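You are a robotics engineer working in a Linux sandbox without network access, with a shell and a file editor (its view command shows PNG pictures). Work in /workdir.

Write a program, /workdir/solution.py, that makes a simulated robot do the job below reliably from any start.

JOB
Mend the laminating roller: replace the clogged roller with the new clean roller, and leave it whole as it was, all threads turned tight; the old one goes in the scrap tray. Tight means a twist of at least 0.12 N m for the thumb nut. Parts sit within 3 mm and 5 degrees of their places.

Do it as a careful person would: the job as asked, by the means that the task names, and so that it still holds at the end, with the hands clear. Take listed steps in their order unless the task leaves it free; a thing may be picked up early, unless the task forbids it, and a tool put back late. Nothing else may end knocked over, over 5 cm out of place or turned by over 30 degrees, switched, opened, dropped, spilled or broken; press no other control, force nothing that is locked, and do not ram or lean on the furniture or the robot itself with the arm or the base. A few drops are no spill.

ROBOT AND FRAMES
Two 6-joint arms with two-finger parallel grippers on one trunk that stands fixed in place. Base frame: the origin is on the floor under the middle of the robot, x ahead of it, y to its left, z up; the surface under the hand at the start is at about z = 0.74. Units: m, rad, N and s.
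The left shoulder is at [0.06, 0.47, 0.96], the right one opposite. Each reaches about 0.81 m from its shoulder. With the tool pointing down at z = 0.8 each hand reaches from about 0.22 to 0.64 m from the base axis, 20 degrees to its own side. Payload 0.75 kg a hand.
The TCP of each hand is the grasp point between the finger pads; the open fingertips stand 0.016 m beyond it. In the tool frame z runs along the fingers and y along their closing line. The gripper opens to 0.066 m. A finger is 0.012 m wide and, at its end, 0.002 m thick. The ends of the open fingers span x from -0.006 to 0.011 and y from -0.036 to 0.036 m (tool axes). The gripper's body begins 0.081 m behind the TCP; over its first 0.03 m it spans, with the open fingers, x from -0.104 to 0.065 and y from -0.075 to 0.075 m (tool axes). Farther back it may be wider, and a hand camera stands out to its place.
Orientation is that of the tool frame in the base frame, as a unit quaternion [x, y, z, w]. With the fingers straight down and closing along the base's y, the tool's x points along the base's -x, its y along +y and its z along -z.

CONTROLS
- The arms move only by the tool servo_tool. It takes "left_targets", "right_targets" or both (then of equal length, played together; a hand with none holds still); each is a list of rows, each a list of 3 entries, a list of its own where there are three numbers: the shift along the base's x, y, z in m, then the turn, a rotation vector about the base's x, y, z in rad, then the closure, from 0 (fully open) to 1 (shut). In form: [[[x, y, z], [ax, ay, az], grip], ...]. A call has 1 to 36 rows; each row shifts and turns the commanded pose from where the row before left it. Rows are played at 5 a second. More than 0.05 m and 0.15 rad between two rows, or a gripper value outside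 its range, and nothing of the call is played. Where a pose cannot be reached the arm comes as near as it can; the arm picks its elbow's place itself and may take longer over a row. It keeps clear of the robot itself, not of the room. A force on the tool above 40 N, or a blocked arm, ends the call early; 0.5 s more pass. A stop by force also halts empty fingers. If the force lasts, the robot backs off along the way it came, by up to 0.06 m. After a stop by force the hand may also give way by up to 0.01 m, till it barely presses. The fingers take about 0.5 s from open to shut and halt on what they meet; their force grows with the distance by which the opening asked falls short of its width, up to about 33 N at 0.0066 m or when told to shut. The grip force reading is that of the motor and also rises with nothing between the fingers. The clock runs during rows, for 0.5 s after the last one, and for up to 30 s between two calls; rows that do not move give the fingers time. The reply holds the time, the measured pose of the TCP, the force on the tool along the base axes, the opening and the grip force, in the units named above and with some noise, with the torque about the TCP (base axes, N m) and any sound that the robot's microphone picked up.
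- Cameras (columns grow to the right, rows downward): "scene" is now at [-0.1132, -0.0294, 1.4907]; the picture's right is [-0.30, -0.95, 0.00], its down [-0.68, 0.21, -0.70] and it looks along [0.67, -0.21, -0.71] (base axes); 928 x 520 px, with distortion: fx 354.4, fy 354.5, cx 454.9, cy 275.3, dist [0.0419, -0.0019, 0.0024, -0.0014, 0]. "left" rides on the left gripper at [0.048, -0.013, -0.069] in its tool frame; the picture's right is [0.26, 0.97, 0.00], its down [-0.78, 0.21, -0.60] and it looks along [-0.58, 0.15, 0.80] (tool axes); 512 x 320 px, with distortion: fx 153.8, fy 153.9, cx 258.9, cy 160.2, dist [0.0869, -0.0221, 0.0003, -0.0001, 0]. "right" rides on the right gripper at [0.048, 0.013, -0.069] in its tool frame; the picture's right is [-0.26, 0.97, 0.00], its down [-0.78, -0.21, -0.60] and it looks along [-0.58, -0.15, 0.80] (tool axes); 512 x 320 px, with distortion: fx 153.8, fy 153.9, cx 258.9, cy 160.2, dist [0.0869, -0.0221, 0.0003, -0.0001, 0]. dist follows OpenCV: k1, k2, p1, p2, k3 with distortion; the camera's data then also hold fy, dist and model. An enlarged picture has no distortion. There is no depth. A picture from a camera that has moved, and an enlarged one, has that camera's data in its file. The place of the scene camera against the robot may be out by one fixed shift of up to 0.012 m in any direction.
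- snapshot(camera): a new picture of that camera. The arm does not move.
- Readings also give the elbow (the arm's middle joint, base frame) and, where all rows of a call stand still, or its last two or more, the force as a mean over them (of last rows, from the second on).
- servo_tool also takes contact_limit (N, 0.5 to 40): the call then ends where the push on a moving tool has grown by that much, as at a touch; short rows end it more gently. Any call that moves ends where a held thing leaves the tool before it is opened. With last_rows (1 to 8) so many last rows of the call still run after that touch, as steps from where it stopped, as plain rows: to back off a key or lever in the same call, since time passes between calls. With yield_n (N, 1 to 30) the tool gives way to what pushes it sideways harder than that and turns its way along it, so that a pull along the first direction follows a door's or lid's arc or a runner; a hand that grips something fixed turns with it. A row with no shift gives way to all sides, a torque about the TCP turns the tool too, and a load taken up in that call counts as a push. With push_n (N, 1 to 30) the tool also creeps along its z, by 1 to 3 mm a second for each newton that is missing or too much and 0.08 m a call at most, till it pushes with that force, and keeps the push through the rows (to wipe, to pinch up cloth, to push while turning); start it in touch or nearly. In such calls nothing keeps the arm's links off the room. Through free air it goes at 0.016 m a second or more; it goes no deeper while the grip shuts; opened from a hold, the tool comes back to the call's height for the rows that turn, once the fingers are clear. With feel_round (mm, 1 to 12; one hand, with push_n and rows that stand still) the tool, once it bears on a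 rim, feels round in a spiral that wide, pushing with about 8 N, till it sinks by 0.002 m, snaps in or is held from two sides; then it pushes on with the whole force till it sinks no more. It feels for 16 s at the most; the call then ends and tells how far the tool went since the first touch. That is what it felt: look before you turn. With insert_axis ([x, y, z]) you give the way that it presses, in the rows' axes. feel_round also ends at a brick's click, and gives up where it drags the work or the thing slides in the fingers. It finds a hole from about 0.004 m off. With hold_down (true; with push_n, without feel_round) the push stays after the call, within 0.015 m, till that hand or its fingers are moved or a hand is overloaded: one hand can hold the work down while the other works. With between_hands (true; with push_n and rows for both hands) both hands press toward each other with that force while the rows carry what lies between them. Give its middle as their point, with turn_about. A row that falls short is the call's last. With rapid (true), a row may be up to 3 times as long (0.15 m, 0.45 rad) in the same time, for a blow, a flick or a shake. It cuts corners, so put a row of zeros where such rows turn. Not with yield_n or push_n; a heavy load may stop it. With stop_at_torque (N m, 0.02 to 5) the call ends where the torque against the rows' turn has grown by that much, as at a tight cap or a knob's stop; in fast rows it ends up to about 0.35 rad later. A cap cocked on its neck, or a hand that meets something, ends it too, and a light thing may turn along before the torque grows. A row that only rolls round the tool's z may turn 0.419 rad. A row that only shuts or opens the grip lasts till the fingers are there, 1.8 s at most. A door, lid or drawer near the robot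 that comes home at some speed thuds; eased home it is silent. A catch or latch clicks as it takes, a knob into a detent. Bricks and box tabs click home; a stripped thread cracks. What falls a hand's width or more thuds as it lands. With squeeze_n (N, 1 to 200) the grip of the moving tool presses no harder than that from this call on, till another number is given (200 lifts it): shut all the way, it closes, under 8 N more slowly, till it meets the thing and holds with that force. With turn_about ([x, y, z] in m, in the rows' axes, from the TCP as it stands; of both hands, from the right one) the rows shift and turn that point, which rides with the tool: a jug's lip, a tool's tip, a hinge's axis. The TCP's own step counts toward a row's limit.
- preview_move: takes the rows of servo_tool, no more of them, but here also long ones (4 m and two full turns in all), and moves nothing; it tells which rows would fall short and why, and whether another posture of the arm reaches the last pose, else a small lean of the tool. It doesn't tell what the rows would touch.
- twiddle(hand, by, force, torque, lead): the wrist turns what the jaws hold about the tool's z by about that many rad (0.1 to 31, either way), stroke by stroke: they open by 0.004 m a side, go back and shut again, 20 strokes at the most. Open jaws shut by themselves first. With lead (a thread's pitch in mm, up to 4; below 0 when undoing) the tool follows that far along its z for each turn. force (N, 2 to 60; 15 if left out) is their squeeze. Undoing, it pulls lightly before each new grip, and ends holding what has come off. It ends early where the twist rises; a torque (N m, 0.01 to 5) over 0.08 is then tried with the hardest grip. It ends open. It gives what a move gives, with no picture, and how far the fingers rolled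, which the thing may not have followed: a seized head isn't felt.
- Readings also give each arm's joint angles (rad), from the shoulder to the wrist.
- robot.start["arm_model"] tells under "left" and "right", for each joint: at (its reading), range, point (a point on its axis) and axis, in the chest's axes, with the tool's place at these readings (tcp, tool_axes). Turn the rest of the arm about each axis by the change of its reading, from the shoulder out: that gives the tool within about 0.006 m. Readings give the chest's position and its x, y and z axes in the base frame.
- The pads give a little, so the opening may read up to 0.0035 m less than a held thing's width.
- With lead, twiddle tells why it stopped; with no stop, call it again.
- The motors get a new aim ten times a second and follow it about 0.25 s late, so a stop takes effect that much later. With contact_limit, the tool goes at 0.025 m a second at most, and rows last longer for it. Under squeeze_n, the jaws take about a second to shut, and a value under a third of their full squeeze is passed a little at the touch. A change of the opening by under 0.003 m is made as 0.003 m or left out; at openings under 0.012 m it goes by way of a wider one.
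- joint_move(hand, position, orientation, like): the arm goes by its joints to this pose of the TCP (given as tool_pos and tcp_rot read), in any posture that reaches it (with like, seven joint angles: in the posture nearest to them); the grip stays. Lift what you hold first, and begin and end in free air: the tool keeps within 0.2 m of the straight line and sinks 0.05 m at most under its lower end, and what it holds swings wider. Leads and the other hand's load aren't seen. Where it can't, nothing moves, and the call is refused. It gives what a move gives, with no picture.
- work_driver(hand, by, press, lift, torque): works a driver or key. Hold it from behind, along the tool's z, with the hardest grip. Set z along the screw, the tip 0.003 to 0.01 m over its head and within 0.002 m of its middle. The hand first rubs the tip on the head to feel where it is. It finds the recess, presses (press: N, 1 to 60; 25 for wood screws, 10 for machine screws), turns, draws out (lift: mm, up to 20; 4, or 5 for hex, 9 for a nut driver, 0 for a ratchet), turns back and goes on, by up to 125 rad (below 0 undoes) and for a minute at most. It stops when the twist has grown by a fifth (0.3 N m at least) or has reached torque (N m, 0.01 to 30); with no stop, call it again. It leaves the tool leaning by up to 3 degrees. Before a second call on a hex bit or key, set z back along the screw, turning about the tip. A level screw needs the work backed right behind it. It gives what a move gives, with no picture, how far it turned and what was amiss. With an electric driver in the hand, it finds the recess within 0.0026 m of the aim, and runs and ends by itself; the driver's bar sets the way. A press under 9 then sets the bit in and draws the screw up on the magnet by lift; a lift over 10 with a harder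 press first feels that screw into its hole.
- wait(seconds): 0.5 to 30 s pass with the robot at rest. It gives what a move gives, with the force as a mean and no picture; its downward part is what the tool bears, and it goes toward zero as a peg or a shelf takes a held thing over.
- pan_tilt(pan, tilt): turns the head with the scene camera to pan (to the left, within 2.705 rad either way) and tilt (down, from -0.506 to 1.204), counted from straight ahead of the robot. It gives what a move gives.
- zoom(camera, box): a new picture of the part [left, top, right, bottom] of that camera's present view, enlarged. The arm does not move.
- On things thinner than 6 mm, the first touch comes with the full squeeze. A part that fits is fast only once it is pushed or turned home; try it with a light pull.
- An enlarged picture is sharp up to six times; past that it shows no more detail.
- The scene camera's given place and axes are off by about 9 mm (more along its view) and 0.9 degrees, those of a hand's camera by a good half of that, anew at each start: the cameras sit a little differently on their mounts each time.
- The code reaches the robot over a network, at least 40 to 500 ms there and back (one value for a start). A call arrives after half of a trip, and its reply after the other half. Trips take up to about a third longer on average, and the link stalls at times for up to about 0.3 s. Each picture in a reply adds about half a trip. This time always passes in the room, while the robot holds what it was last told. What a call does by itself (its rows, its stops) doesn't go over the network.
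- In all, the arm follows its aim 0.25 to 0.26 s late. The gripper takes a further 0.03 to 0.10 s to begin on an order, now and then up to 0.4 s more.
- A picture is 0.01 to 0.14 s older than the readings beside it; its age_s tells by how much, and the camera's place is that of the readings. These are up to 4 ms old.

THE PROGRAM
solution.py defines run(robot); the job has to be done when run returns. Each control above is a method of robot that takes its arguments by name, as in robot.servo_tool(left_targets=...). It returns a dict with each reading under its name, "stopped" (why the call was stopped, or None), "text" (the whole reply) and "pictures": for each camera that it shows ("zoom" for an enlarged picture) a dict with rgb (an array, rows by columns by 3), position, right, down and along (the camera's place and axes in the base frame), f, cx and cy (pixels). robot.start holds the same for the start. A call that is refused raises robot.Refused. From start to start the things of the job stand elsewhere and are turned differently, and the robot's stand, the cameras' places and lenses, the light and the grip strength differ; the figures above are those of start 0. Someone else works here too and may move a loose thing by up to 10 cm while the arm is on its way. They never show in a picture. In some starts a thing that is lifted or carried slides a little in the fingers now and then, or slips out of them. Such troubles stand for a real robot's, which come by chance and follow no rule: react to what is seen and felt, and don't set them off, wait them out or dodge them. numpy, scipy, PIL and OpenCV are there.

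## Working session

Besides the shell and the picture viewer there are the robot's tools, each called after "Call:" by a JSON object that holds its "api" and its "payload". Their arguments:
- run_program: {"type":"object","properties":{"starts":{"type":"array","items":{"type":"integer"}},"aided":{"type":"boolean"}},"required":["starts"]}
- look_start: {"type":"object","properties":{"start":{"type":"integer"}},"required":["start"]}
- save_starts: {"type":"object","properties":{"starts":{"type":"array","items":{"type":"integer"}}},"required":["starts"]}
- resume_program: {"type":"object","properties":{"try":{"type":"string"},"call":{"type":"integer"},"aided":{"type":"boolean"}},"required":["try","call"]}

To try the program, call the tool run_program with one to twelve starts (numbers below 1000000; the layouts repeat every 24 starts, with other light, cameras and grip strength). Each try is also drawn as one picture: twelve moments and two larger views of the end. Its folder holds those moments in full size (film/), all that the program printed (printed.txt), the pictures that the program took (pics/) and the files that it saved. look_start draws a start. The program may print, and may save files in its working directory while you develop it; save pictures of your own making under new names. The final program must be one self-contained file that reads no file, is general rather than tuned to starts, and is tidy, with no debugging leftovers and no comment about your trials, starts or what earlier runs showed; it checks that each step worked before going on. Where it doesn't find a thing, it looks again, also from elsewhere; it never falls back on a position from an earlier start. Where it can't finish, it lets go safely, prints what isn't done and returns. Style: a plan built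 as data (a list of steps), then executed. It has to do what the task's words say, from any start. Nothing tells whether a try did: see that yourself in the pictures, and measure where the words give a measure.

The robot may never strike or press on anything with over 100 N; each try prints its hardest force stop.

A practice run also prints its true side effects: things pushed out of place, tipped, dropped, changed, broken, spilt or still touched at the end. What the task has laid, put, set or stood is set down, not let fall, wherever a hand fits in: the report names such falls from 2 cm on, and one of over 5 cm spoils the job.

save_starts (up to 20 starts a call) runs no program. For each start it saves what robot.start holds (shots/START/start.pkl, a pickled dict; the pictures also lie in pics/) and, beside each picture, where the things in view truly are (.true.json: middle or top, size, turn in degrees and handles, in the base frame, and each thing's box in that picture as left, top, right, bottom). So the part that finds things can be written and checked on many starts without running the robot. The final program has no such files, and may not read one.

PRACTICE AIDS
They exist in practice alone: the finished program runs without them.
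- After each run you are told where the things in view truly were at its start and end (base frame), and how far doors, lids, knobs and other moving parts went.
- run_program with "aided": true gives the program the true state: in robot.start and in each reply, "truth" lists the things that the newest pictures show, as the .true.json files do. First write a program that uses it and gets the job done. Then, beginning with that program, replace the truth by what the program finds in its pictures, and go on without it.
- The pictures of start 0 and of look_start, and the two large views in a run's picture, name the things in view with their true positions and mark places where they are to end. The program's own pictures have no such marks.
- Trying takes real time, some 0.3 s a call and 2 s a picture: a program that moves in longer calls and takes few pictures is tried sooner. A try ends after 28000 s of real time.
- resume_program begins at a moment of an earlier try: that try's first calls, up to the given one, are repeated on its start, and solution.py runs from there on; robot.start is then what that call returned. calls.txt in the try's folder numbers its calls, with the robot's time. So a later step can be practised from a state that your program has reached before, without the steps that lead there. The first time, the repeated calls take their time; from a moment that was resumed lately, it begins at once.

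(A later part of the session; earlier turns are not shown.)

```bash
cd /workdir; ls -R runs/004_start1; cat runs/004_start1/printed.txt | head -30; cat runs/004_start1/calls.txt
```

```text
runs/004_start1:
calls.txt
film
film.png
pics
printed.txt
solution.py

runs/004_start1/film:
00_0s.png
01_0s.png
02_0s.png
03_4s.png
04_4s.png
05_4s.png
06_4s.png
07_4s.png
08_4s.png
09_4s.png
10_4s.png
11_4s.png

runs/004_start1/pics:
000_left.json
000_left.png
000_right.json
000_right.png
000_scene.json
000_scene.png
003_scene.json
003_scene.png
clock: 2.6
left_tool_pos: [0.3011, 0.3971, 1.1023]
left_tcp_rot: [0.001, 1.0, 0.004, -0.009]
left_ft_force: [2.4, -0.9, 1.0]
left_moment: [-0.04, -0.05, 0.04]
left_gripper_width: 0.066
left_finger_force: 0.0
left_joint angles: [0.295, -0.333, 0.0, 1.773, -0.002, 1.723, 0.291]
left_elbow: [0.02, 0.4818, 1.2629]
right_tool_pos: [0.2987, -0.4467, 1.0983]
right_tcp_rot: [0.0, 1.0, -0.003, -0.013]
right_ft_force: [0.1, 0.4, -1.8]
right_moment: [-0.04, -0.05, -0.08]
right_gripper_width: 0.066
right_finger_force: 0.0
right_joint angles: [0.098, -0.37, 0.0, 1.817, -0.002, 1.719, 0.098]
right_elbow: [0.0071, -0.4749, 1.2611]
left joints allow a turn about the tool's z of: [3.316, -2.618]
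right joints allow a turn about the tool's z of: [2.967, -3.142]
chest position: [-0.0001, 0.0002, 0.9601]
chest axes: [[1.0, 0.0, 0.0], [0.0, 1.0, 0.0], [0.0, 0.0, 1.0]]
head pan, tilt: [0.246, 0.873]
dict_keys(['stopped', 'text', 'clock', 'left_tool_pos', 'left_tcp_rot', 'left_ft_force', 'left_moment', 'left_gripper_width', 'left_finger_force', 'left_joint angles', 'left_elbow', 'right_tool_pos', 'right_tcp_rot', 'right_ft_force', 'right_moment', 'right_gripper_width', 'right_finger_force', 'right_joint angles', 'right_elbow', "left joints allow a turn about the tool's z of", "right joints allow a turn about the tool's z of", 'chest position', 'chest axes', 'head pan, tilt', 'truth', 'pictures']) dict_keys([])
dict_keys([])
taken
[{'name': 'clean roller', 'centre': [0.544, 0.01, 0.777], 'size': [0.025, 0.024, 0.075], 'yaw': 169.0, 'tilt': 0, 'foot_top_z': [0.74, 0.815]}, {'name': 'thumb nut', 'centre': [0.425, -0.03, 0.853], 'size': [0.024, 0.024, 0.014], 'yaw': -90.0, 'tilt': 0, 'foot_top_z': [0.846, 0.86]}, {'name': 'clogged roller', 'centre': [0.425, -0.03, 0.807], 'size': [0.025, 0.024, 0.075], 'yaw': -90.0, 'tilt': 0, 'foot_top_z': [0.77, 0.845]}, {'name': 'scrap', 'top': [0.35, 0.09, 0.744], 'size': [0.124, 0.094], 'yaw': -90.0}, {'name': 'silicone cup', 'centre': [0.305, -0.49, 0.77], 'size': [0.056, 0.056, 0.06], 'yaw': -90.0, 'tilt': 0, 'foot_top_z': [0.74, 0.8]}, {'name': 'vacuum gauge', 'centre': [0.303, -0.635, 0.776], 'size': [0.05, 0.05, 0.054], 'yaw': -90.0, 'tilt': 0, 'foot_top_z': [0.749, 0.803]}, {'name': 'rag', 'centre': [0.569, 0.599, 0.963], 'corners': [[0.724, 0.436, 0.964], [0.727, 0.76, 0.963], [0.404, 0.768, 0.964], [0.401, 0.445, 0.963]], 'top_z': 0.965, 'own_corners': [[0.404, 0.768, 0.964], [0.401, 0.445, 0.963], [0.724, 0.436, 0.964], [0.727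, 0.76, 0.963]], 'lies_open': 1.0}, {'name': 'top tool chest drawer', 'centre': [0.469, 0.65, 0.872], 'handles': [[0.306, 0.65, 0.912]], 'moves': 'slides', 'axis': [-1.0, 0.0, 0.0], 'now': 0.0, 'shut_open': [0.0, 0.375]}, {'name': 'gasket', 'centre': [0.465, -0.455, 0.749], 'size': [0.175, 0.175, 0.018], 'yaw': -90.0, 'tilt': 0, 'foot_top_z': [0.74, 0.758]}, {'name': 'vacuum pot', 'centre': [0.46, -0.66, 0.782], 'size': [0.162, 0.162, 0.085], 'yaw': -90.0, 'tilt': 0, 'foot_top_z': [0.74, 0.825]}, {'name': 'second tool chest drawer', 'centre': [0.469, 0.65, 0.779], 'handles': [[0.306, 0.65, 0.819]], 'moves': 'slides', 'axis': [-1.0, 0.0, 0.0], 'now': 0.0, 'shut_open': [0.0, 0.375]}]
Traceback (most recent call last):
1 2.6 s servo_tool
2 3.9 s pan_tilt
3 3.9 s snapshot
```

View /workdir/runs/004_start1/film.png

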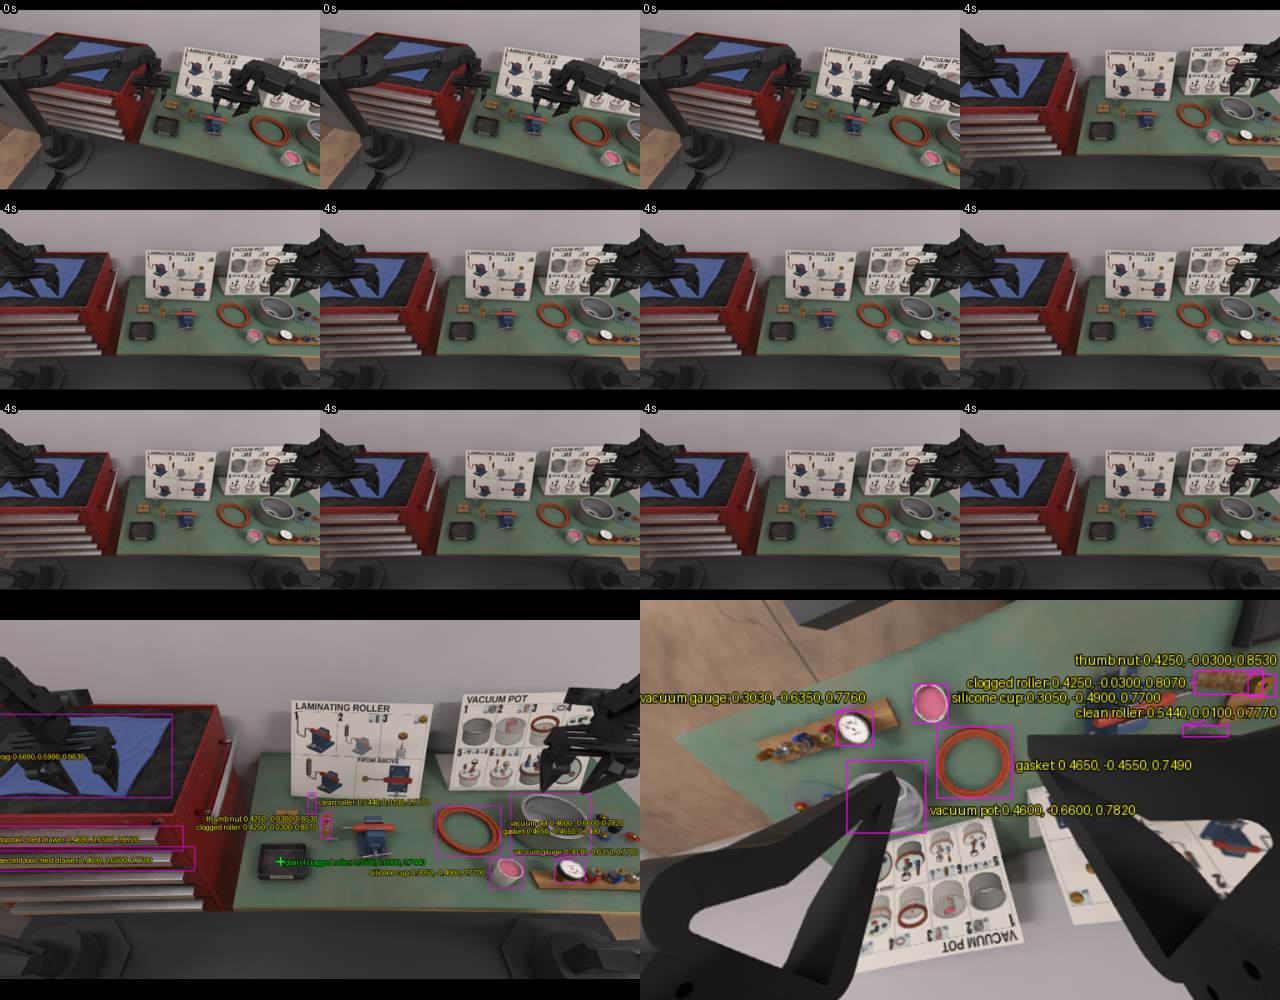

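```bash
cd /workdir; cat > solution.py <<'EOF'
import numpy as np, pickle
def proj(p, X):
    d = np.array(X)-p['position']
    x,y,z = d@p['right'], d@p['down'], d@p['along']
    return p['cx']+p['f']*x/z, p['cy']+p['f']*y/z
def run(robot):
    s = robot.start
    L=np.array(s['left_tool_pos']); R=np.array(s['right_tool_pos'])
    n=10
    dl=(np.array([0.3,0.4,1.1])-L)/n; dr=(np.array([0.3,-0.45,1.1])-R)/n
    r=robot.servo_tool(left_targets=[[dl.tolist(),[0,0,0],0]]*n,right_targets=[[dr.tolist(),[0,0,0],0]]*n)
    r=robot.pan_tilt(pan=0,tilt=0.85)
    r=robot.snapshot(camera='scene')
    p=r['pictures']['scene']
    for c,h in [([0.691, -0.135, 0.873],110),([0.425,-0.08,0.8],80),([0.425,-0.03,0.81],40),([0.544,0.01,0.777],40),([0.515,0.09,0.755],40),([0.35,0.09,0.756],60)]:
        u,v=proj(p,c)
        z=robot.zoom(camera='scene',box=[int(u-h),int(v-h*0.75),int(u+h),int(v+h*0.75)])
        print(z['text'], {k:(v if k!='rgb' else v.shape) for k,v in z['pictures']['zoom'].items()})
EOF
```

```text
(no output)
```

Call:
{"api": "run_program", "payload": {"starts": [1]}}

```text
start 1: the program ran to its end; ended at 5 s after 9 calls; force stops 0; side effects: none; picture: runs/005_start1/film.png
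truly, at the start (base frame, m): clean roller middle [0.544, 0.01, 0.777], turned 169.0 degrees; thumb nut middle [0.425, -0.03, 0.853], turned -90.0 degrees; clogged roller middle [0.425, -0.03, 0.807], turned -90.0 degrees; scrap top [0.35, 0.09, 0.744], turned -90.0 degrees; scrap tray middle [0.35, 0.09, 0.756], turned -90.0 degrees; roller stand middle [0.515, 0.09, 0.755], turned -90.0 degrees; roller leaflet middle [0.691, -0.135, 0.873], turned -94.0 degrees; silicone cup middle [0.305, -0.49, 0.77], turned -90.0 degrees; gasket middle [0.465, -0.455, 0.749], turned -90.0 degrees
truly, at the end (base frame, m): clean roller middle [0.544, 0.01, 0.777], turned 169.0 degrees; thumb nut middle [0.425, -0.03, 0.853], turned -90.0 degrees; clogged roller middle [0.425, -0.03, 0.807], turned -90.0 degrees; scrap top [0.35, 0.09, 0.744], turned -90.0 degrees; silicone cup middle [0.305, -0.49, 0.77], turned -90.0 degrees; vacuum gauge middle [0.303, -0.635, 0.776], turned -90.0 degrees; rag middle [0.569, 0.599, 0.963], its own corners [[0.404, 0.768, 0.964], [0.401, 0.445, 0.963], [0.724, 0.436, 0.964], [0.727, 0.76, 0.963]], 100% lying open; top tool chest drawer middle [0.469, 0.65, 0.872], slid to 0.0 (shut 0.0, open 0.375); gasket middle [0.465, -0.455, 0.749], turned -90.0 degrees; vacuum pot middle [0.46, -0.66, 0.782], turned -90.0 degrees; second tool chest drawer middle [0.469, 0.65, 0.779], slid to 0.0 (shut 0.0, open 0.375)
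truly, parts that move: top tool chest drawer slides from 0 (shut) to 375 (open) mm: 0 at the start, 0 to 0 on the way, 0 at the end; second tool chest drawer slides from 0 (shut) to 375 (open) mm: 0 at the start, 0 to 0 on the way, 0 at the end
3.16 times; it has an f, cx and cy of its own {'position': array([-1.1260e-01,  1.0000e-04,  1.4851e+00]), 'right': array([ 9.e-04, -1.e+00,  0.e+00]), 'down': array([-7.524e-01, -7.000e-04, -6.587e-01]), 'along': array([ 6.587e-01,  6.000e-04, -7.524e-01]), 'f': 1401.1, 'cx': 275.3, 'cy': 544.6, 'age_s': 0.021, 'rgb': (518, 928, 3)}
4.33 times; it has an f, cx and cy of its own {'position': array([-1.1260e-01,  1.0000e-04,  1.4851e+00]), 'right': array([ 9.e-04, -1.e+00,  0.e+00]), 'down': array([-7.524e-01, -7.000e-04, -6.587e-01]), 'along': array([ 6.587e-01,  6.000e-04, -7.524e-01]), 'f': 1922.4, 'cx': 286.4, 'cy': 157.0, 'age_s': 0.028, 'rgb': (518, 928, 3)}
8.65 times; it has an f, cx and cy of its own {'position': array([-1.1260e-01,  1.0000e-04,  1.4851e+00]), 'right': array([ 9.e-04, -1.e+00,  0.e+00]), 'down': array([-7.524e-01, -7.000e-04, -6.587e-01]), 'along': array([ 6.587e-01,  6.000e-04, -7.524e-01]), 'f': 3839.4, 'cx': 333.6, 'cy': 80.7, 'age_s': 0.021, 'rgb': (518, 928, 3)}
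8.65 times; it has an f, cx and cy of its own {'position': array([-1.1260e-01,  1.0000e-04,  1.4851e+00]), 'right': array([ 9.e-04, -1.e+00,  0.e+00]), 'down': array([-7.524e-01, -7.000e-04, -6.587e-01]), 'along': array([ 6.587e-01,  6.000e-04, -7.524e-01]), 'f': 3839.4, 'cx': 506.1, 'cy': 374.1, 'age_s': 0.047, 'rgb': (518, 928, 3)}
8.65 times; it has an f, cx and cy of its own {'position': array([-1.1260e-01,  1.0000e-04,  1.4851e+00]), 'right': array([ 9.e-04, -1.e+00,  0.e+00]), 'down': array([-7.524e-01, -7.000e-04, -6.587e-01]), 'along': array([ 6.587e-01,  6.000e-04, -7.524e-01]), 'f': 3839.4, 'cx': 825.7, 'cy': 227.1, 'age_s': 0.04, 'rgb': (518, 928, 3)}
5.79 times; it has an f, cx and cy of its own {'position': array([-1.1260e-01,  1.0000e-04,  1.4851e+00]), 'right': array([ 9.e-04, -1.e+00,  0.e+00]), 'down': array([-7.524e-01, -7.000e-04, -6.587e-01]), 'along': array([ 6.587e-01,  6.000e-04, -7.524e-01]), 'f': 2569.2, 'cx': 734.1, 'cy': -136.5, 'age_s': 0.023, 'rgb': (518, 928, 3)}
```

```bash
cd /workdir; ls runs/005_start1/pics; cat > mont.py <<'EOF'
import sys
from PIL import Image, ImageDraw
def mont(files, out, cols=2, w=None):
    ims=[Image.open(f).convert('RGB') for f in files]
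    if w: ims=[i.resize((w,int(i.height*w/i.width)),Image.LANCZOS) for i in ims]
    W=max(i.width for i in ims); H=max(i.height for i in ims)
    rows=(len(ims)+cols-1)//cols
    M=Image.new('RGB',(W*cols,H*rows))
    for k,i in enumerate(ims):
        M.paste(i,((k%cols)*W,(k//cols)*H))
        ImageDraw.Draw(M).text(((k%cols)*W+3,(k//cols)*H+3),'/'.join(files[k].split('/')[-3::2]),fill=(255,255,0))
    M.save(out)
if __name__=='__main__':
    mont(sys.argv[4:],sys.argv[1],int(sys.argv[2]),int(sys.argv[3]) or None)
EOF
python3 mont.py /tmp/m.png 2 0 runs/005_start1/pics/*zoom.png
```

```text
000_left.json
000_left.png
000_right.json
000_right.png
000_scene.json
000_scene.png
003_scene.json
003_scene.png
004_zoom.json
004_zoom.png
005_zoom.json
005_zoom.png
006_zoom.json
006_zoom.png
007_zoom.json
007_zoom.png
008_zoom.json
008_zoom.png
009_zoom.json
009_zoom.png
```

View /tmp/m.png

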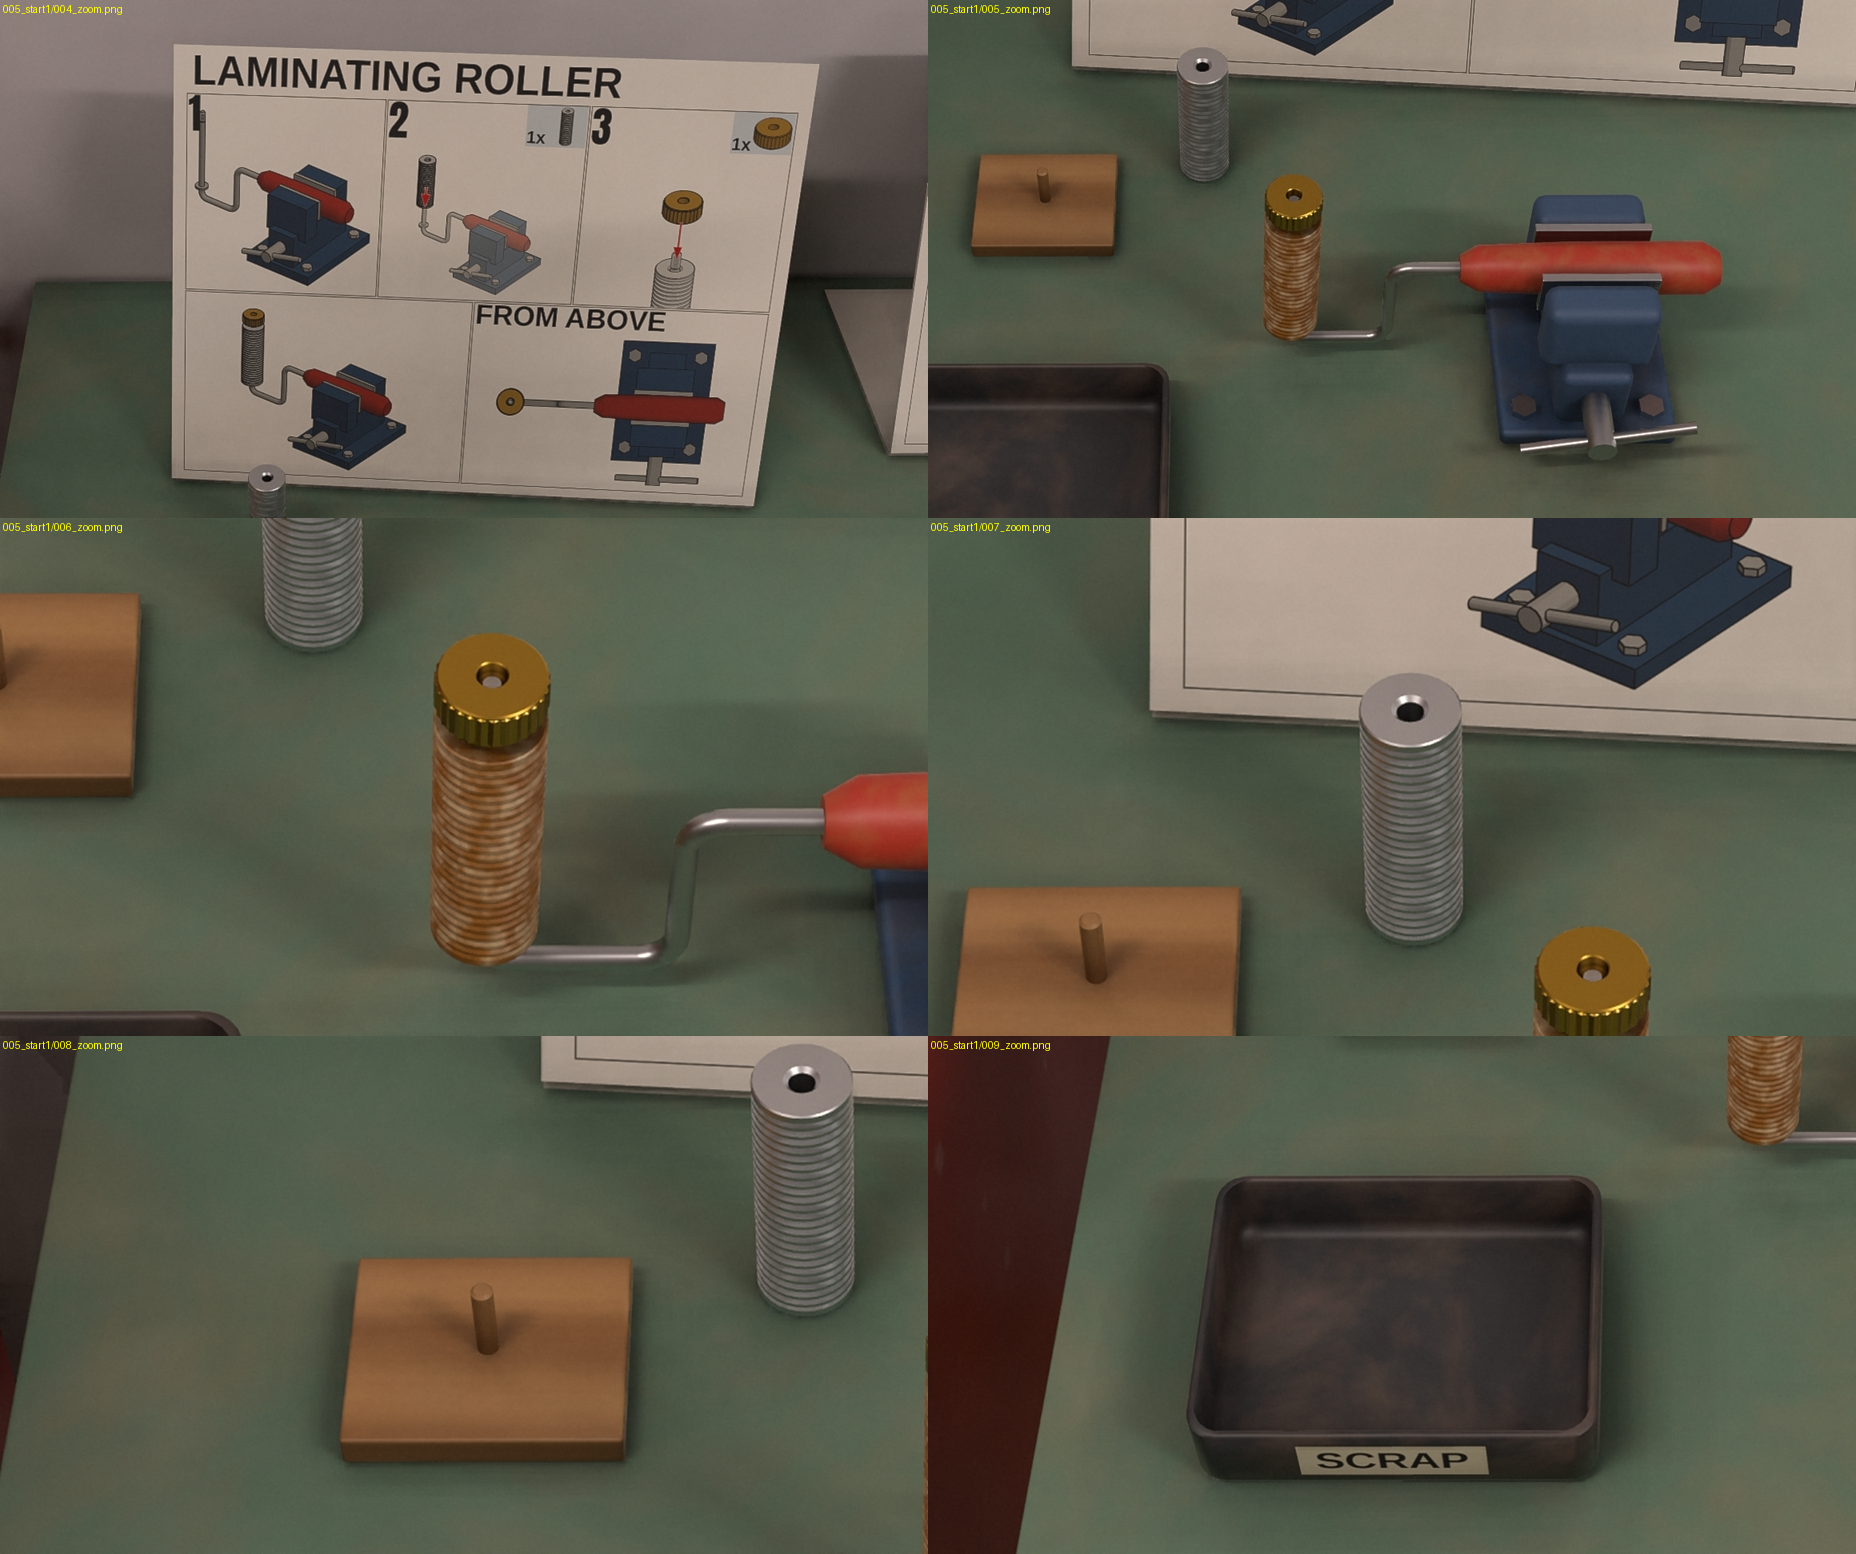

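```bash
mkdir -p /workdir/dev; cd /workdir; cat > dev/base.py <<'EOF'
import numpy as np, pickle, cv2
from scipy.spatial.transform import Rotation as Rot
np.set_printoptions(precision=4, suppress=True, linewidth=200)
def rotv(v): return Rot.from_rotvec(np.array(v,float)).as_matrix()
def logr(R): return Rot.from_matrix(R).as_rotvec()
def unit(v): v=np.array(v,float); return v/np.linalg.norm(v)
DOWN=np.diag([-1.,1.,-1.])
def tool(yaw,tilt=0): return rotv([0,0,yaw])@rotv([0,-tilt,0])@DOWN
def proj(p, X):
    d = np.array(X)-p['position']
    x,y,z = d@p['right'], d@p['down'], d@p['along']
    return np.array([p['cx']+p['f']*x/z, p['cy']+p['f']*y/z])
class Bot:
    def __init__(s,robot):
        s.r=robot; s.last=robot.start; s.grip={'left':0.,'right':0.}; s.log=[]
    def call(s,name,**k):
        r=getattr(s.r,name)(**k)
        if 'left_tool_pos' in r: s.last=r
        return r
    def pose(s,h): return np.array(s.last[h+'_tool_pos']), Rot.from_quat(s.last[h+'_tcp_rot']).as_matrix()
    def show(s,h,tag=''):
        p,R=s.pose(h); l=s.last
        print(tag,h,'t',l['clock'],p,'z',R[:,2],'F',l[h+'_ft_force'],'M',l[h+'_moment'],'w',l[h+'_gripper_width'],l[h+'_finger_force'],'stop',l['stopped'])
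    def rel(s,h,d=(0,0,0),w=(0,0,0),grip=None,step=0.03,astep=0.12,n=None,hold=0,**k):
        if grip is not None: s.grip[h]=grip
        d=np.array(d,float); w=np.array(w,float)
        n=n or max(1,int(np.ceil(max(np.linalg.norm(d)/step,np.linalg.norm(w)/astep))))
        rows=[[(d/n).tolist(),(w/n).tolist(),s.grip[h]]]*n+[[[0,0,0],[0,0,0],s.grip[h]]]*hold
        for i in range(0,len(rows),36):
            r=s.call('servo_tool',**{h+'_targets':rows[i:i+36]},**k)
            if r['stopped']: break
        return r
    def to(s,h,p,R=None,**k):
        p0,R0=s.pose(h)
        return s.rel(h,np.array(p)-p0,logr(R@R0.T) if R is not None else (0,0,0),**k)
    def truth(s,r=None):
        return {t['name']:t for t in (r or s.last).get('truth',[])}
    def zoomat(s,cam,uv,k=6):
        W,H=(928,520) if cam=='scene' else (512,320)
        w,h=W/k/2,H/k/2
        u=min(max(uv[0],w),W-w); v=min(max(uv[1],h),H-h)
        r=s.call('zoom',camera=cam,box=[int(u-w),int(v-h),int(u+w),int(v+h)])
        return r['pictures']['zoom']
    def snap(s,cam):
        return s.call('snapshot',camera=cam)['pictures'][cam]
EOF
cat > dev/e1.py <<'EOF'
def run(robot):
    b=Bot(robot)
    b.to('left',[0.3,0.3,1.1])
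    b.call('pan_tilt',pan=0,tilt=0.85)
    h='right'
    yaw=np.arctan2(0.44,0.365)
    b.to(h,[0.425,-0.03,0.93],tool(yaw)); b.show(h)
    print(b.last['text'])
    for i in range(2): b.rel(h); b.show(h,'zero')
    for ax in range(3):
        for sg in (1,-1):
            for i in range(6):
                d=np.zeros(3); d[ax]=0.001*sg
                b.rel(h,d); b.show(h,f'step {d}')
    p=b.snap('right'); sc=b.snap('scene')
    z=b.zoomat('right',proj(p,[0.425,-0.03,0.84]),3)
    print({k:(v if k!='rgb' else v.shape) for k,v in z.items()})
    b.zoomat('scene',proj(sc,[0.425,-0.03,0.88]),4)
    b.to(h,[0.425,-0.03,0.89],tool(yaw)); b.show(h)
    p=b.snap('right')
    z=b.zoomat('right',proj(p,[0.425,-0.03,0.84]),3)
    z=b.zoomat('right',proj(p,[0.425,-0.03,0.86]),6)
    b.zoomat('scene',proj(sc,[0.425,-0.03,0.88]),4)
EOF
cat dev/base.py dev/e1.py > solution.py
```

```text
(no output)
```

Call:
{"api": "run_program", "payload": {"starts": [1], "aided": true}}

```text
start 1: the program ran to its end; ended at 38 s after 50 calls; force stops 0; side effects: none; picture: runs/006_start1/film.png
truly, at the start (base frame, m): clean roller middle [0.544, 0.01, 0.777], turned 169.0 degrees; thumb nut middle [0.425, -0.03, 0.853], turned -90.0 degrees; clogged roller middle [0.425, -0.03, 0.807], turned -90.0 degrees; scrap top [0.35, 0.09, 0.744], turned -90.0 degrees; scrap tray middle [0.35, 0.09, 0.756], turned -90.0 degrees; roller stand middle [0.515, 0.09, 0.755], turned -90.0 degrees; roller leaflet middle [0.691, -0.135, 0.873], turned -94.0 degrees; silicone cup middle [0.305, -0.49, 0.77], turned -90.0 degrees; gasket middle [0.465, -0.455, 0.749], turned -90.0 degrees
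truly, at the end (base frame, m): clean roller middle [0.544, 0.01, 0.777], turned 169.0 degrees; thumb nut middle [0.425, -0.03, 0.853], turned -90.0 degrees; clogged roller middle [0.425, -0.03, 0.807], turned -90.0 degrees; scrap top [0.35, 0.09, 0.744], turned -90.0 degrees; scrap tray middle [0.35, 0.09, 0.756], turned -90.0 degrees; roller stand middle [0.515, 0.09, 0.755], turned -90.0 degrees; roller leaflet middle [0.691, -0.135, 0.873], turned -94.0 degrees; rag middle [0.569, 0.599, 0.963], its own corners [[0.404, 0.768, 0.964], [0.401, 0.445, 0.963], [0.724, 0.436, 0.964], [0.727, 0.76, 0.963]], 100% lying open
 [6.5, 7.5, 0.7] M [-0.06, -0.03, -0.04] w 0.066 0.0 stop None
step [ 0.    -0.001  0.   ] right t 26.3 [ 0.423  -0.0305  0.9151] z [-0.0317 -0.0171 -0.9994] F [6.2, 9.1, 0.5] M [-0.04, 0.03, -0.03] w 0.066 0.1 stop None
step [0.    0.    0.001] right t 27.1 [ 0.4226 -0.031   0.9152] z [-0.0345 -0.0206 -0.9992] F [1.1, 1.3, -0.8] M [0.03, -0.06, -0.01] w 0.066 0.1 stop None
step [0.    0.    0.001] right t 27.9 [ 0.4223 -0.0313  0.9164] z [-0.0345 -0.0206 -0.9992] F [-0.1, -0.4, -2.2] M [0.01, -0.07, -0.04] w 0.066 0.1 stop None
step [0.    0.    0.001] right t 28.8 [ 0.4223 -0.0313  0.9167] z [-0.0345 -0.0206 -0.9992] F [1.4, 2.7, -0.6] M [-0.03, -0.01, -0.02] w 0.066 0.0 stop None
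step [0.    0.    0.001] right t 29.6 [ 0.4223 -0.0314  0.9175] z [-0.0353 -0.0188 -0.9992] F [4.2, 5.9, -0.6] M [-0.05, -0.03, -0.05] w 0.066 0.1 stop None
step [0.    0.    0.001] right t 30.4 [ 0.4225 -0.0314  0.9202] z [-0.0353 -0.0188 -0.9992] F [-0.8, -0.4, -2.5] M [0.05, -0.03, -0.02] w 0.066 0.1 stop None
step [0.    0.    0.001] right t 31.1 [ 0.4224 -0.0315  0.9204] z [-0.0353 -0.0188 -0.9992] F [2.7, 4.3, 0.1] M [-0.03, -0.02, -0.05] w 0.066 0.0 stop None
step [ 0.     0.    -0.001] right t 31.9 [ 0.4227 -0.0313  0.9206] z [-0.0317 -0.0171 -0.9994] F [5.7, 5.8, -0.4] M [-0.03, 0.03, -0.05] w 0.066 0.1 stop None
step [ 0.     0.    -0.001] right t 32.8 [ 0.423  -0.0309  0.9204] z [-0.0307 -0.0145 -0.9994] F [1.7, 2.4, -1.8] M [0.01, -0.04, -0.02] w 0.066 0.0 stop None
step [ 0.     0.    -0.001] right t 33.6 [ 0.423  -0.0309  0.9206] z [-0.0307 -0.0145 -0.9994] F [2.0, 3.6, 0.3] M [-0.08, 0.01, -0.04] w 0.066 0.0 stop None
step [ 0.     0.    -0.001] right t 34.4 [ 0.4233 -0.0305  0.9207] z [-0.0289 -0.0136 -0.9995] F [3.9, 4.9, -0.3] M [-0.02, 0.01, -0.05] w 0.066 0.1 stop None
step [ 0.     0.    -0.001] right t 35.2 [ 0.4234 -0.0305  0.9208] z [-0.0289 -0.0136 -0.9995] F [2.5, 2.7, -0.8] M [-0.04, 0.02, -0.04] w 0.066 0.1 stop None
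step [ 0.     0.    -0.001] right t 36.0 [ 0.4235 -0.0301  0.9189] z [-0.028  -0.011  -0.9995] F [4.7, 6.5, 0.8] M [-0.02, 0.0, -0.03] w 0.066 0.1 stop None
{'position': array([ 0.3852, -0.0583,  0.9901]), 'right': array([-0.5798,  0.8147,  0.0083]), 'down': array([0.6703, 0.4711, 0.5734]), 'along': array([ 0.4632,  0.338 , -0.8192]), 'f': 473.8, 'cx': 261.3, 'cy': 302.1, 'age_s': 0.043, 'rgb': (320, 512, 3)}
 right t 37.4 [ 0.4239 -0.0334  0.885 ] z [-0.0091 -0.0043 -0.9999] F [7.0, 8.6, -0.6] M [0.0, 0.01, -0.03] w 0.066 0.0 stop None
```

```bash
cd /workdir; cut -c1-150 runs/006_start1/printed.txt | head -54; ls runs/006_start1/pics/*.png;  python3 mont.py /tmp/m.png 3 620 $(ls runs/006_start1/pics/*.png | tail -8)
```

```text
 right t 5.3 [ 0.421  -0.0287  0.929 ] z [-0.0161  0.0013 -0.9999] F [-5.9, -5.9, -0.6] M [-0.02, -0.06, -0.05] w 0.066 0.1 stop None
clock: 5.3
left_tool_pos: [0.3005, 0.2975, 1.1014]
left_tcp_rot: [0.001, 1.0, 0.008, -0.009]
left_ft_force: [2.1, -1.1, 1.3]
left_moment: [-0.01, -0.01, 0.04]
left_gripper_width: 0.066
left_finger_force: 0.1
left_joint angles: [0.623, -0.187, 0.0, 1.639, -0.002, 1.714, 0.621]
left_elbow: [0.0621, 0.4679, 1.2658]
right_tool_pos: [0.421, -0.0287, 0.929]
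right_tcp_rot: [-0.424, 0.906, 0.004, -0.007]
right_ft_force: [-5.9, -5.9, -0.6]
right_moment: [-0.02, -0.06, -0.05]
right_gripper_width: 0.066
right_finger_force: 0.1
right_joint angles: [0.881, 0.911, 0.0, 0.552, 0.012, 1.688, 0.005]
right_elbow: [0.2339, -0.2591, 1.0969]
right joints allow a turn about the tool's z of: [2.967, -2.967]
chest position: [-0.0001, 0.0002, 0.9601]
chest axes: [[1.0, 0.0, 0.0], [0.0, 1.0, 0.0], [0.0, 0.0, 1.0]]
head pan, tilt: [0.0, 0.852]
zero right t 6.1 [ 0.4215 -0.0288  0.929 ] z [-0.0161  0.0013 -0.9999] F [-4.5, -4.0, -0.7] M [-0.02, -0.06, -0.04] w 0.066 0.1 stop None
zero right t 6.9 [ 0.4216 -0.0289  0.9289] z [-0.0161  0.0013 -0.9999] F [-4.0, -3.9, -1.7] M [0.01, -0.05, -0.06] w 0.066 0.1 stop None
step [0.001 0.    0.   ] right t 7.7 [ 0.4224 -0.0297  0.9282] z [-0.017  -0.0014 -0.9999] F [-6.3, -7.2, -1.3] M [0.0, -0.05, -0.02] w 0.066 0.0 stop
step [0.001 0.    0.   ] right t 8.5 [ 0.4226 -0.0299  0.9283] z [-0.017  -0.0014 -0.9999] F [-5.3, -5.6, 0.1] M [-0.04, -0.04, -0.01] w 0.066 0.0 sto
step [0.001 0.    0.   ] right t 9.3 [ 0.4252 -0.03    0.9276] z [-0.018  -0.004  -0.9998] F [-6.8, -8.0, -1.1] M [0.04, -0.03, -0.06] w 0.066 0.0 sto
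step [0.001 0.    0.   ] right t 10.1 [ 0.4264 -0.0303  0.9279] z [-0.018  -0.004  -0.9998] F [-6.2, -6.9, -0.8] M [0.01, -0.04, -0.04] w 0.066 0.1 st
step [0.001 0.    0.   ] right t 10.9 [ 0.4266 -0.0302  0.928 ] z [-0.018  -0.004  -0.9998] F [-6.4, -7.3, -1.6] M [0.0, -0.07, -0.1] w 0.066 0.0 stop
step [0.001 0.    0.   ] right t 11.7 [ 0.4282 -0.0304  0.9283] z [-0.017  -0.0014 -0.9999] F [-6.1, -6.5, -1.4] M [0.01, -0.08, -0.06] w 0.066 0.0 st
step [-0.001  0.     0.   ] right t 12.5 [ 0.4283 -0.0304  0.9283] z [-0.017  -0.0014 -0.9999] F [-5.8, -6.2, -1.0] M [0.03, -0.06, -0.01] w 0.066 0.1
step [-0.001  0.     0.   ] right t 13.3 [ 0.4283 -0.0305  0.9282] z [-0.0152 -0.0005 -0.9999] F [-0.3, 0.5, 0.5] M [-0.06, -0.01, -0.06] w 0.066 0.0 
step [-0.001  0.     0.   ] right t 14.1 [ 0.4277 -0.0308  0.9253] z [-0.0188 -0.0022 -0.9998] F [3.8, 4.1, 1.2] M [-0.04, 0.01, 0.01] w 0.066 0.1 sto
step [-0.001  0.     0.   ] right t 14.9 [ 0.4273 -0.0315  0.9215] z [-0.0234 -0.0066 -0.9997] F [4.8, 5.2, 1.2] M [-0.07, 0.03, 0.05] w 0.066 0.1 sto
step [-0.001  0.     0.   ] right t 15.7 [ 0.4266 -0.0321  0.9193] z [-0.0262 -0.0101 -0.9996] F [5.6, 7.3, 0.5] M [-0.03, 0.0, 0.02] w 0.066 0.1 stop
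step [-0.001  0.     0.   ] right t 16.5 [ 0.4262 -0.0329  0.9158] z [-0.0289 -0.0136 -0.9995] F [5.8, 8.5, 0.6] M [-0.07, -0.01, 0.04] w 0.066 0.0 st
step [0.    0.001 0.   ] right t 17.3 [ 0.4257 -0.0333  0.9169] z [-0.0317 -0.0171 -0.9994] F [-0.8, -1.8, -1.5] M [0.05, -0.05, 0.03] w 0.066 0.0 sto
step [0.    0.001 0.   ] right t 18.2 [ 0.4258 -0.0323  0.9191] z [-0.029  -0.0136 -0.9995] F [-2.1, -3.5, -1.2] M [0.0, -0.06, 0.04] w 0.066 0.0 stop
step [0.    0.001 0.   ] right t 19.0 [ 0.4262 -0.0308  0.9234] z [-0.0252 -0.0074 -0.9997] F [-3.5, -4.1, -1.6] M [0.08, -0.04, 0.05] w 0.066 0.1 sto
step [0.    0.001 0.   ] right t 19.8 [ 0.4263 -0.0298  0.9266] z [-0.0207 -0.0031 -0.9998] F [-4.4, -7.2, -1.3] M [0.0, -0.01, 0.05] w 0.066 0.1 stop
step [0.    0.001 0.   ] right t 20.7 [ 0.4257 -0.0286  0.9269] z [-0.0188 -0.0022 -0.9998] F [-5.1, -6.5, -0.7] M [0.03, 0.01, 0.02] w 0.066 0.2 stop
step [0.    0.001 0.   ] right t 21.5 [ 0.4257 -0.0274  0.9284] z [-0.0179  0.0004 -0.9998] F [-4.9, -7.9, -1.6] M [-0.01, -0.07, 0.03] w 0.066 0.0 st
step [ 0.    -0.001  0.   ] right t 22.3 [ 0.4257 -0.0271  0.9284] z [-0.0179  0.0004 -0.9998] F [-5.8, -6.6, -1.1] M [0.04, -0.07, 0.05] w 0.066 0.1 
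step [ 0.    -0.001  0.   ] right t 23.1 [ 0.4258 -0.0271  0.9272] z [-0.0179  0.0004 -0.9998] F [2.2, 2.4, 0.6] M [-0.04, -0.03, 0.03] w 0.066 0.1 st
step [ 0.    -0.001  0.   ] right t 23.9 [ 0.4257 -0.0271  0.9271] z [-0.0179  0.0004 -0.9998] F [1.6, 2.0, 1.1] M [-0.03, 0.04, 0.04] w 0.066 0.1 sto
step [ 0.    -0.001  0.   ] right t 24.7 [ 0.4246 -0.0286  0.9215] z [-0.0252 -0.0075 -0.9997] F [4.4, 5.3, 0.1] M [-0.03, 0.03, -0.05] w 0.066 0.1 st
step [ 0.    -0.001  0.   ] right t 25.5 [ 0.4236 -0.0297  0.9169] z [-0.0307 -0.0145 -0.9994] F [6.5, 7.5, 0.7] M [-0.06, -0.03, -0.04] w 0.066 0.0 s
step [ 0.    -0.001  0.   ] right t 26.3 [ 0.423  -0.0305  0.9151] z [-0.0317 -0.0171 -0.9994] F [6.2, 9.1, 0.5] M [-0.04, 0.03, -0.03] w 0.066 0.1 st
step [0.    0.    0.001] right t 27.1 [ 0.4226 -0.031   0.9152] z [-0.0345 -0.0206 -0.9992] F [1.1, 1.3, -0.8] M [0.03, -0.06, -0.01] w 0.066 0.1 stop
step [0.    0.    0.001] right t 27.9 [ 0.4223 -0.0313  0.9164] z [-0.0345 -0.0206 -0.9992] F [-0.1, -0.4, -2.2] M [0.01, -0.07, -0.04] w 0.066 0.1 st
step [0.    0.    0.001] right t 28.8 [ 0.4223 -0.0313  0.9167] z [-0.0345 -0.0206 -0.9992] F [1.4, 2.7, -0.6] M [-0.03, -0.01, -0.02] w 0.066 0.0 sto
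step [0.    0.    0.001] right t 29.6 [ 0.4223 -0.0314  0.9175] z [-0.0353 -0.0188 -0.9992] F [4.2, 5.9, -0.6] M [-0.05, -0.03, -0.05] w 0.066 0.1 sto
step [0.    0.    0.001] right t 30.4 [ 0.4225 -0.0314  0.9202] z [-0.0353 -0.0188 -0.9992] F [-0.8, -0.4, -2.5] M [0.05, -0.03, -0.02] w 0.066 0.1 st
step [0.    0.    0.001] right t 31.1 [ 0.4224 -0.0315  0.9204] z [-0.0353 -0.0188 -0.9992] F [2.7, 4.3, 0.1] M [-0.03, -0.02, -0.05] w 0.066 0.0 stop
runs/006_start1/pics/000_left.png
runs/006_start1/pics/000_right.png
runs/006_start1/pics/000_scene.png
runs/006_start1/pics/048_right.png
runs/006_start1/pics/049_scene.png
runs/006_start1/pics/050_zoom.png
runs/006_start1/pics/051_zoom.png
runs/006_start1/pics/053_right.png
runs/006_start1/pics/054_zoom.png
runs/006_start1/pics/055_zoom.png
runs/006_start1/pics/056_zoom.png
```

View /tmp/m.png

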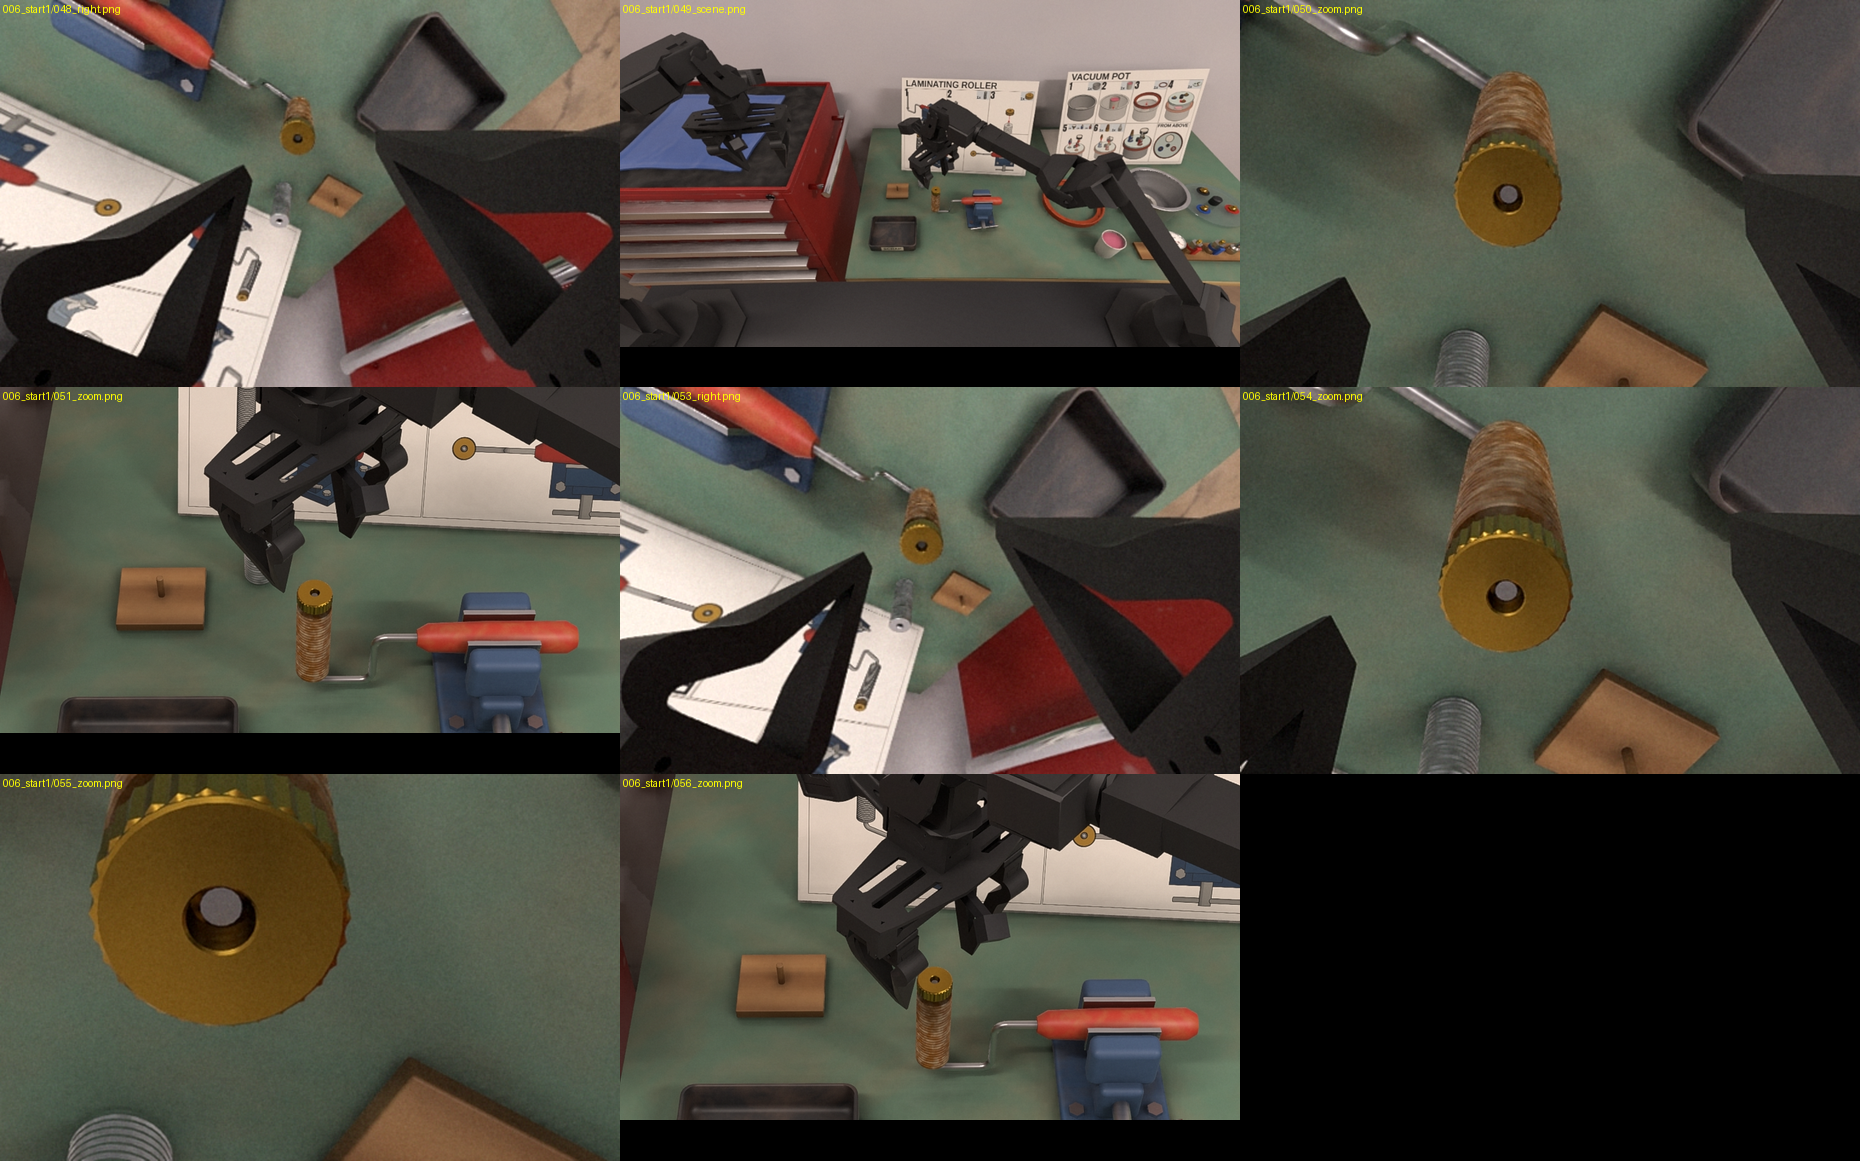

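```bash
cd /workdir; cat > dev/e2.py <<'EOF'
def run(robot):
    b=Bot(robot); log=[]
    rng=np.random.default_rng(0)
    P={h:b.pose(h)[0] for h in ('left','right')}; R={h:DOWN.copy() for h in P}
    def rec(tag): log.append((tag,{h:(P[h].copy(),R[h].copy()) for h in P},{k:v for k,v in b.last.items() if k not in('pictures','truth','text')}))
    def go(T,hold=0,step=0.03):
        n=1
        for h in T:
            n=max(n,int(np.ceil(np.linalg.norm(T[h][0]-P[h])/step)),int(np.ceil(np.linalg.norm(logr(T[h][1]@R[h].T))/0.1)))
        k={}
        for h in T:
            k[h+'_targets']=[[((T[h][0]-P[h])/n).tolist(),(logr(T[h][1]@R[h].T)/n).tolist(),0]]*n+[[[0,0,0],[0,0,0],0]]*hold
            P[h],R[h]=np.array(T[h][0]),T[h][1]
        b.call('servo_tool',**k)
        if b.last['stopped']: print('STOP',b.last['stopped'])
    rec('start')
    for rad,tilt,z in [(0.4,0,1.0),(0.52,0,0.95),(0.57,0,0.9),(0.62,0.7,0.95)]:
        base={'right':(np.array([0.06,-0.47,z])+rad*np.array([np.cos(.7),np.sin(.7),0]),tool(0.7,tilt)),
              'left':(np.array([0.06,0.47,z+0.05])+rad*np.array([np.cos(.7),-np.sin(.7),0]),tool(-0.7,tilt))}
        go(base); rec('base')
        for i in range(30):
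            sc=[0.012,0.004,0.002][i//10]
            go({h:(base[h][0]+rng.uniform(-1,1,3)*sc,rotv(rng.uniform(-1,1,3)*sc*4)@base[h][1]) for h in P}); rec('rand')
            if i%5==0:
                b.call('wait',seconds=1.0); rec('wait')
    pickle.dump(log,open('log.pkl','wb'))
EOF
cat dev/base.py dev/e2.py > solution.py
```

```text
(no output)
```

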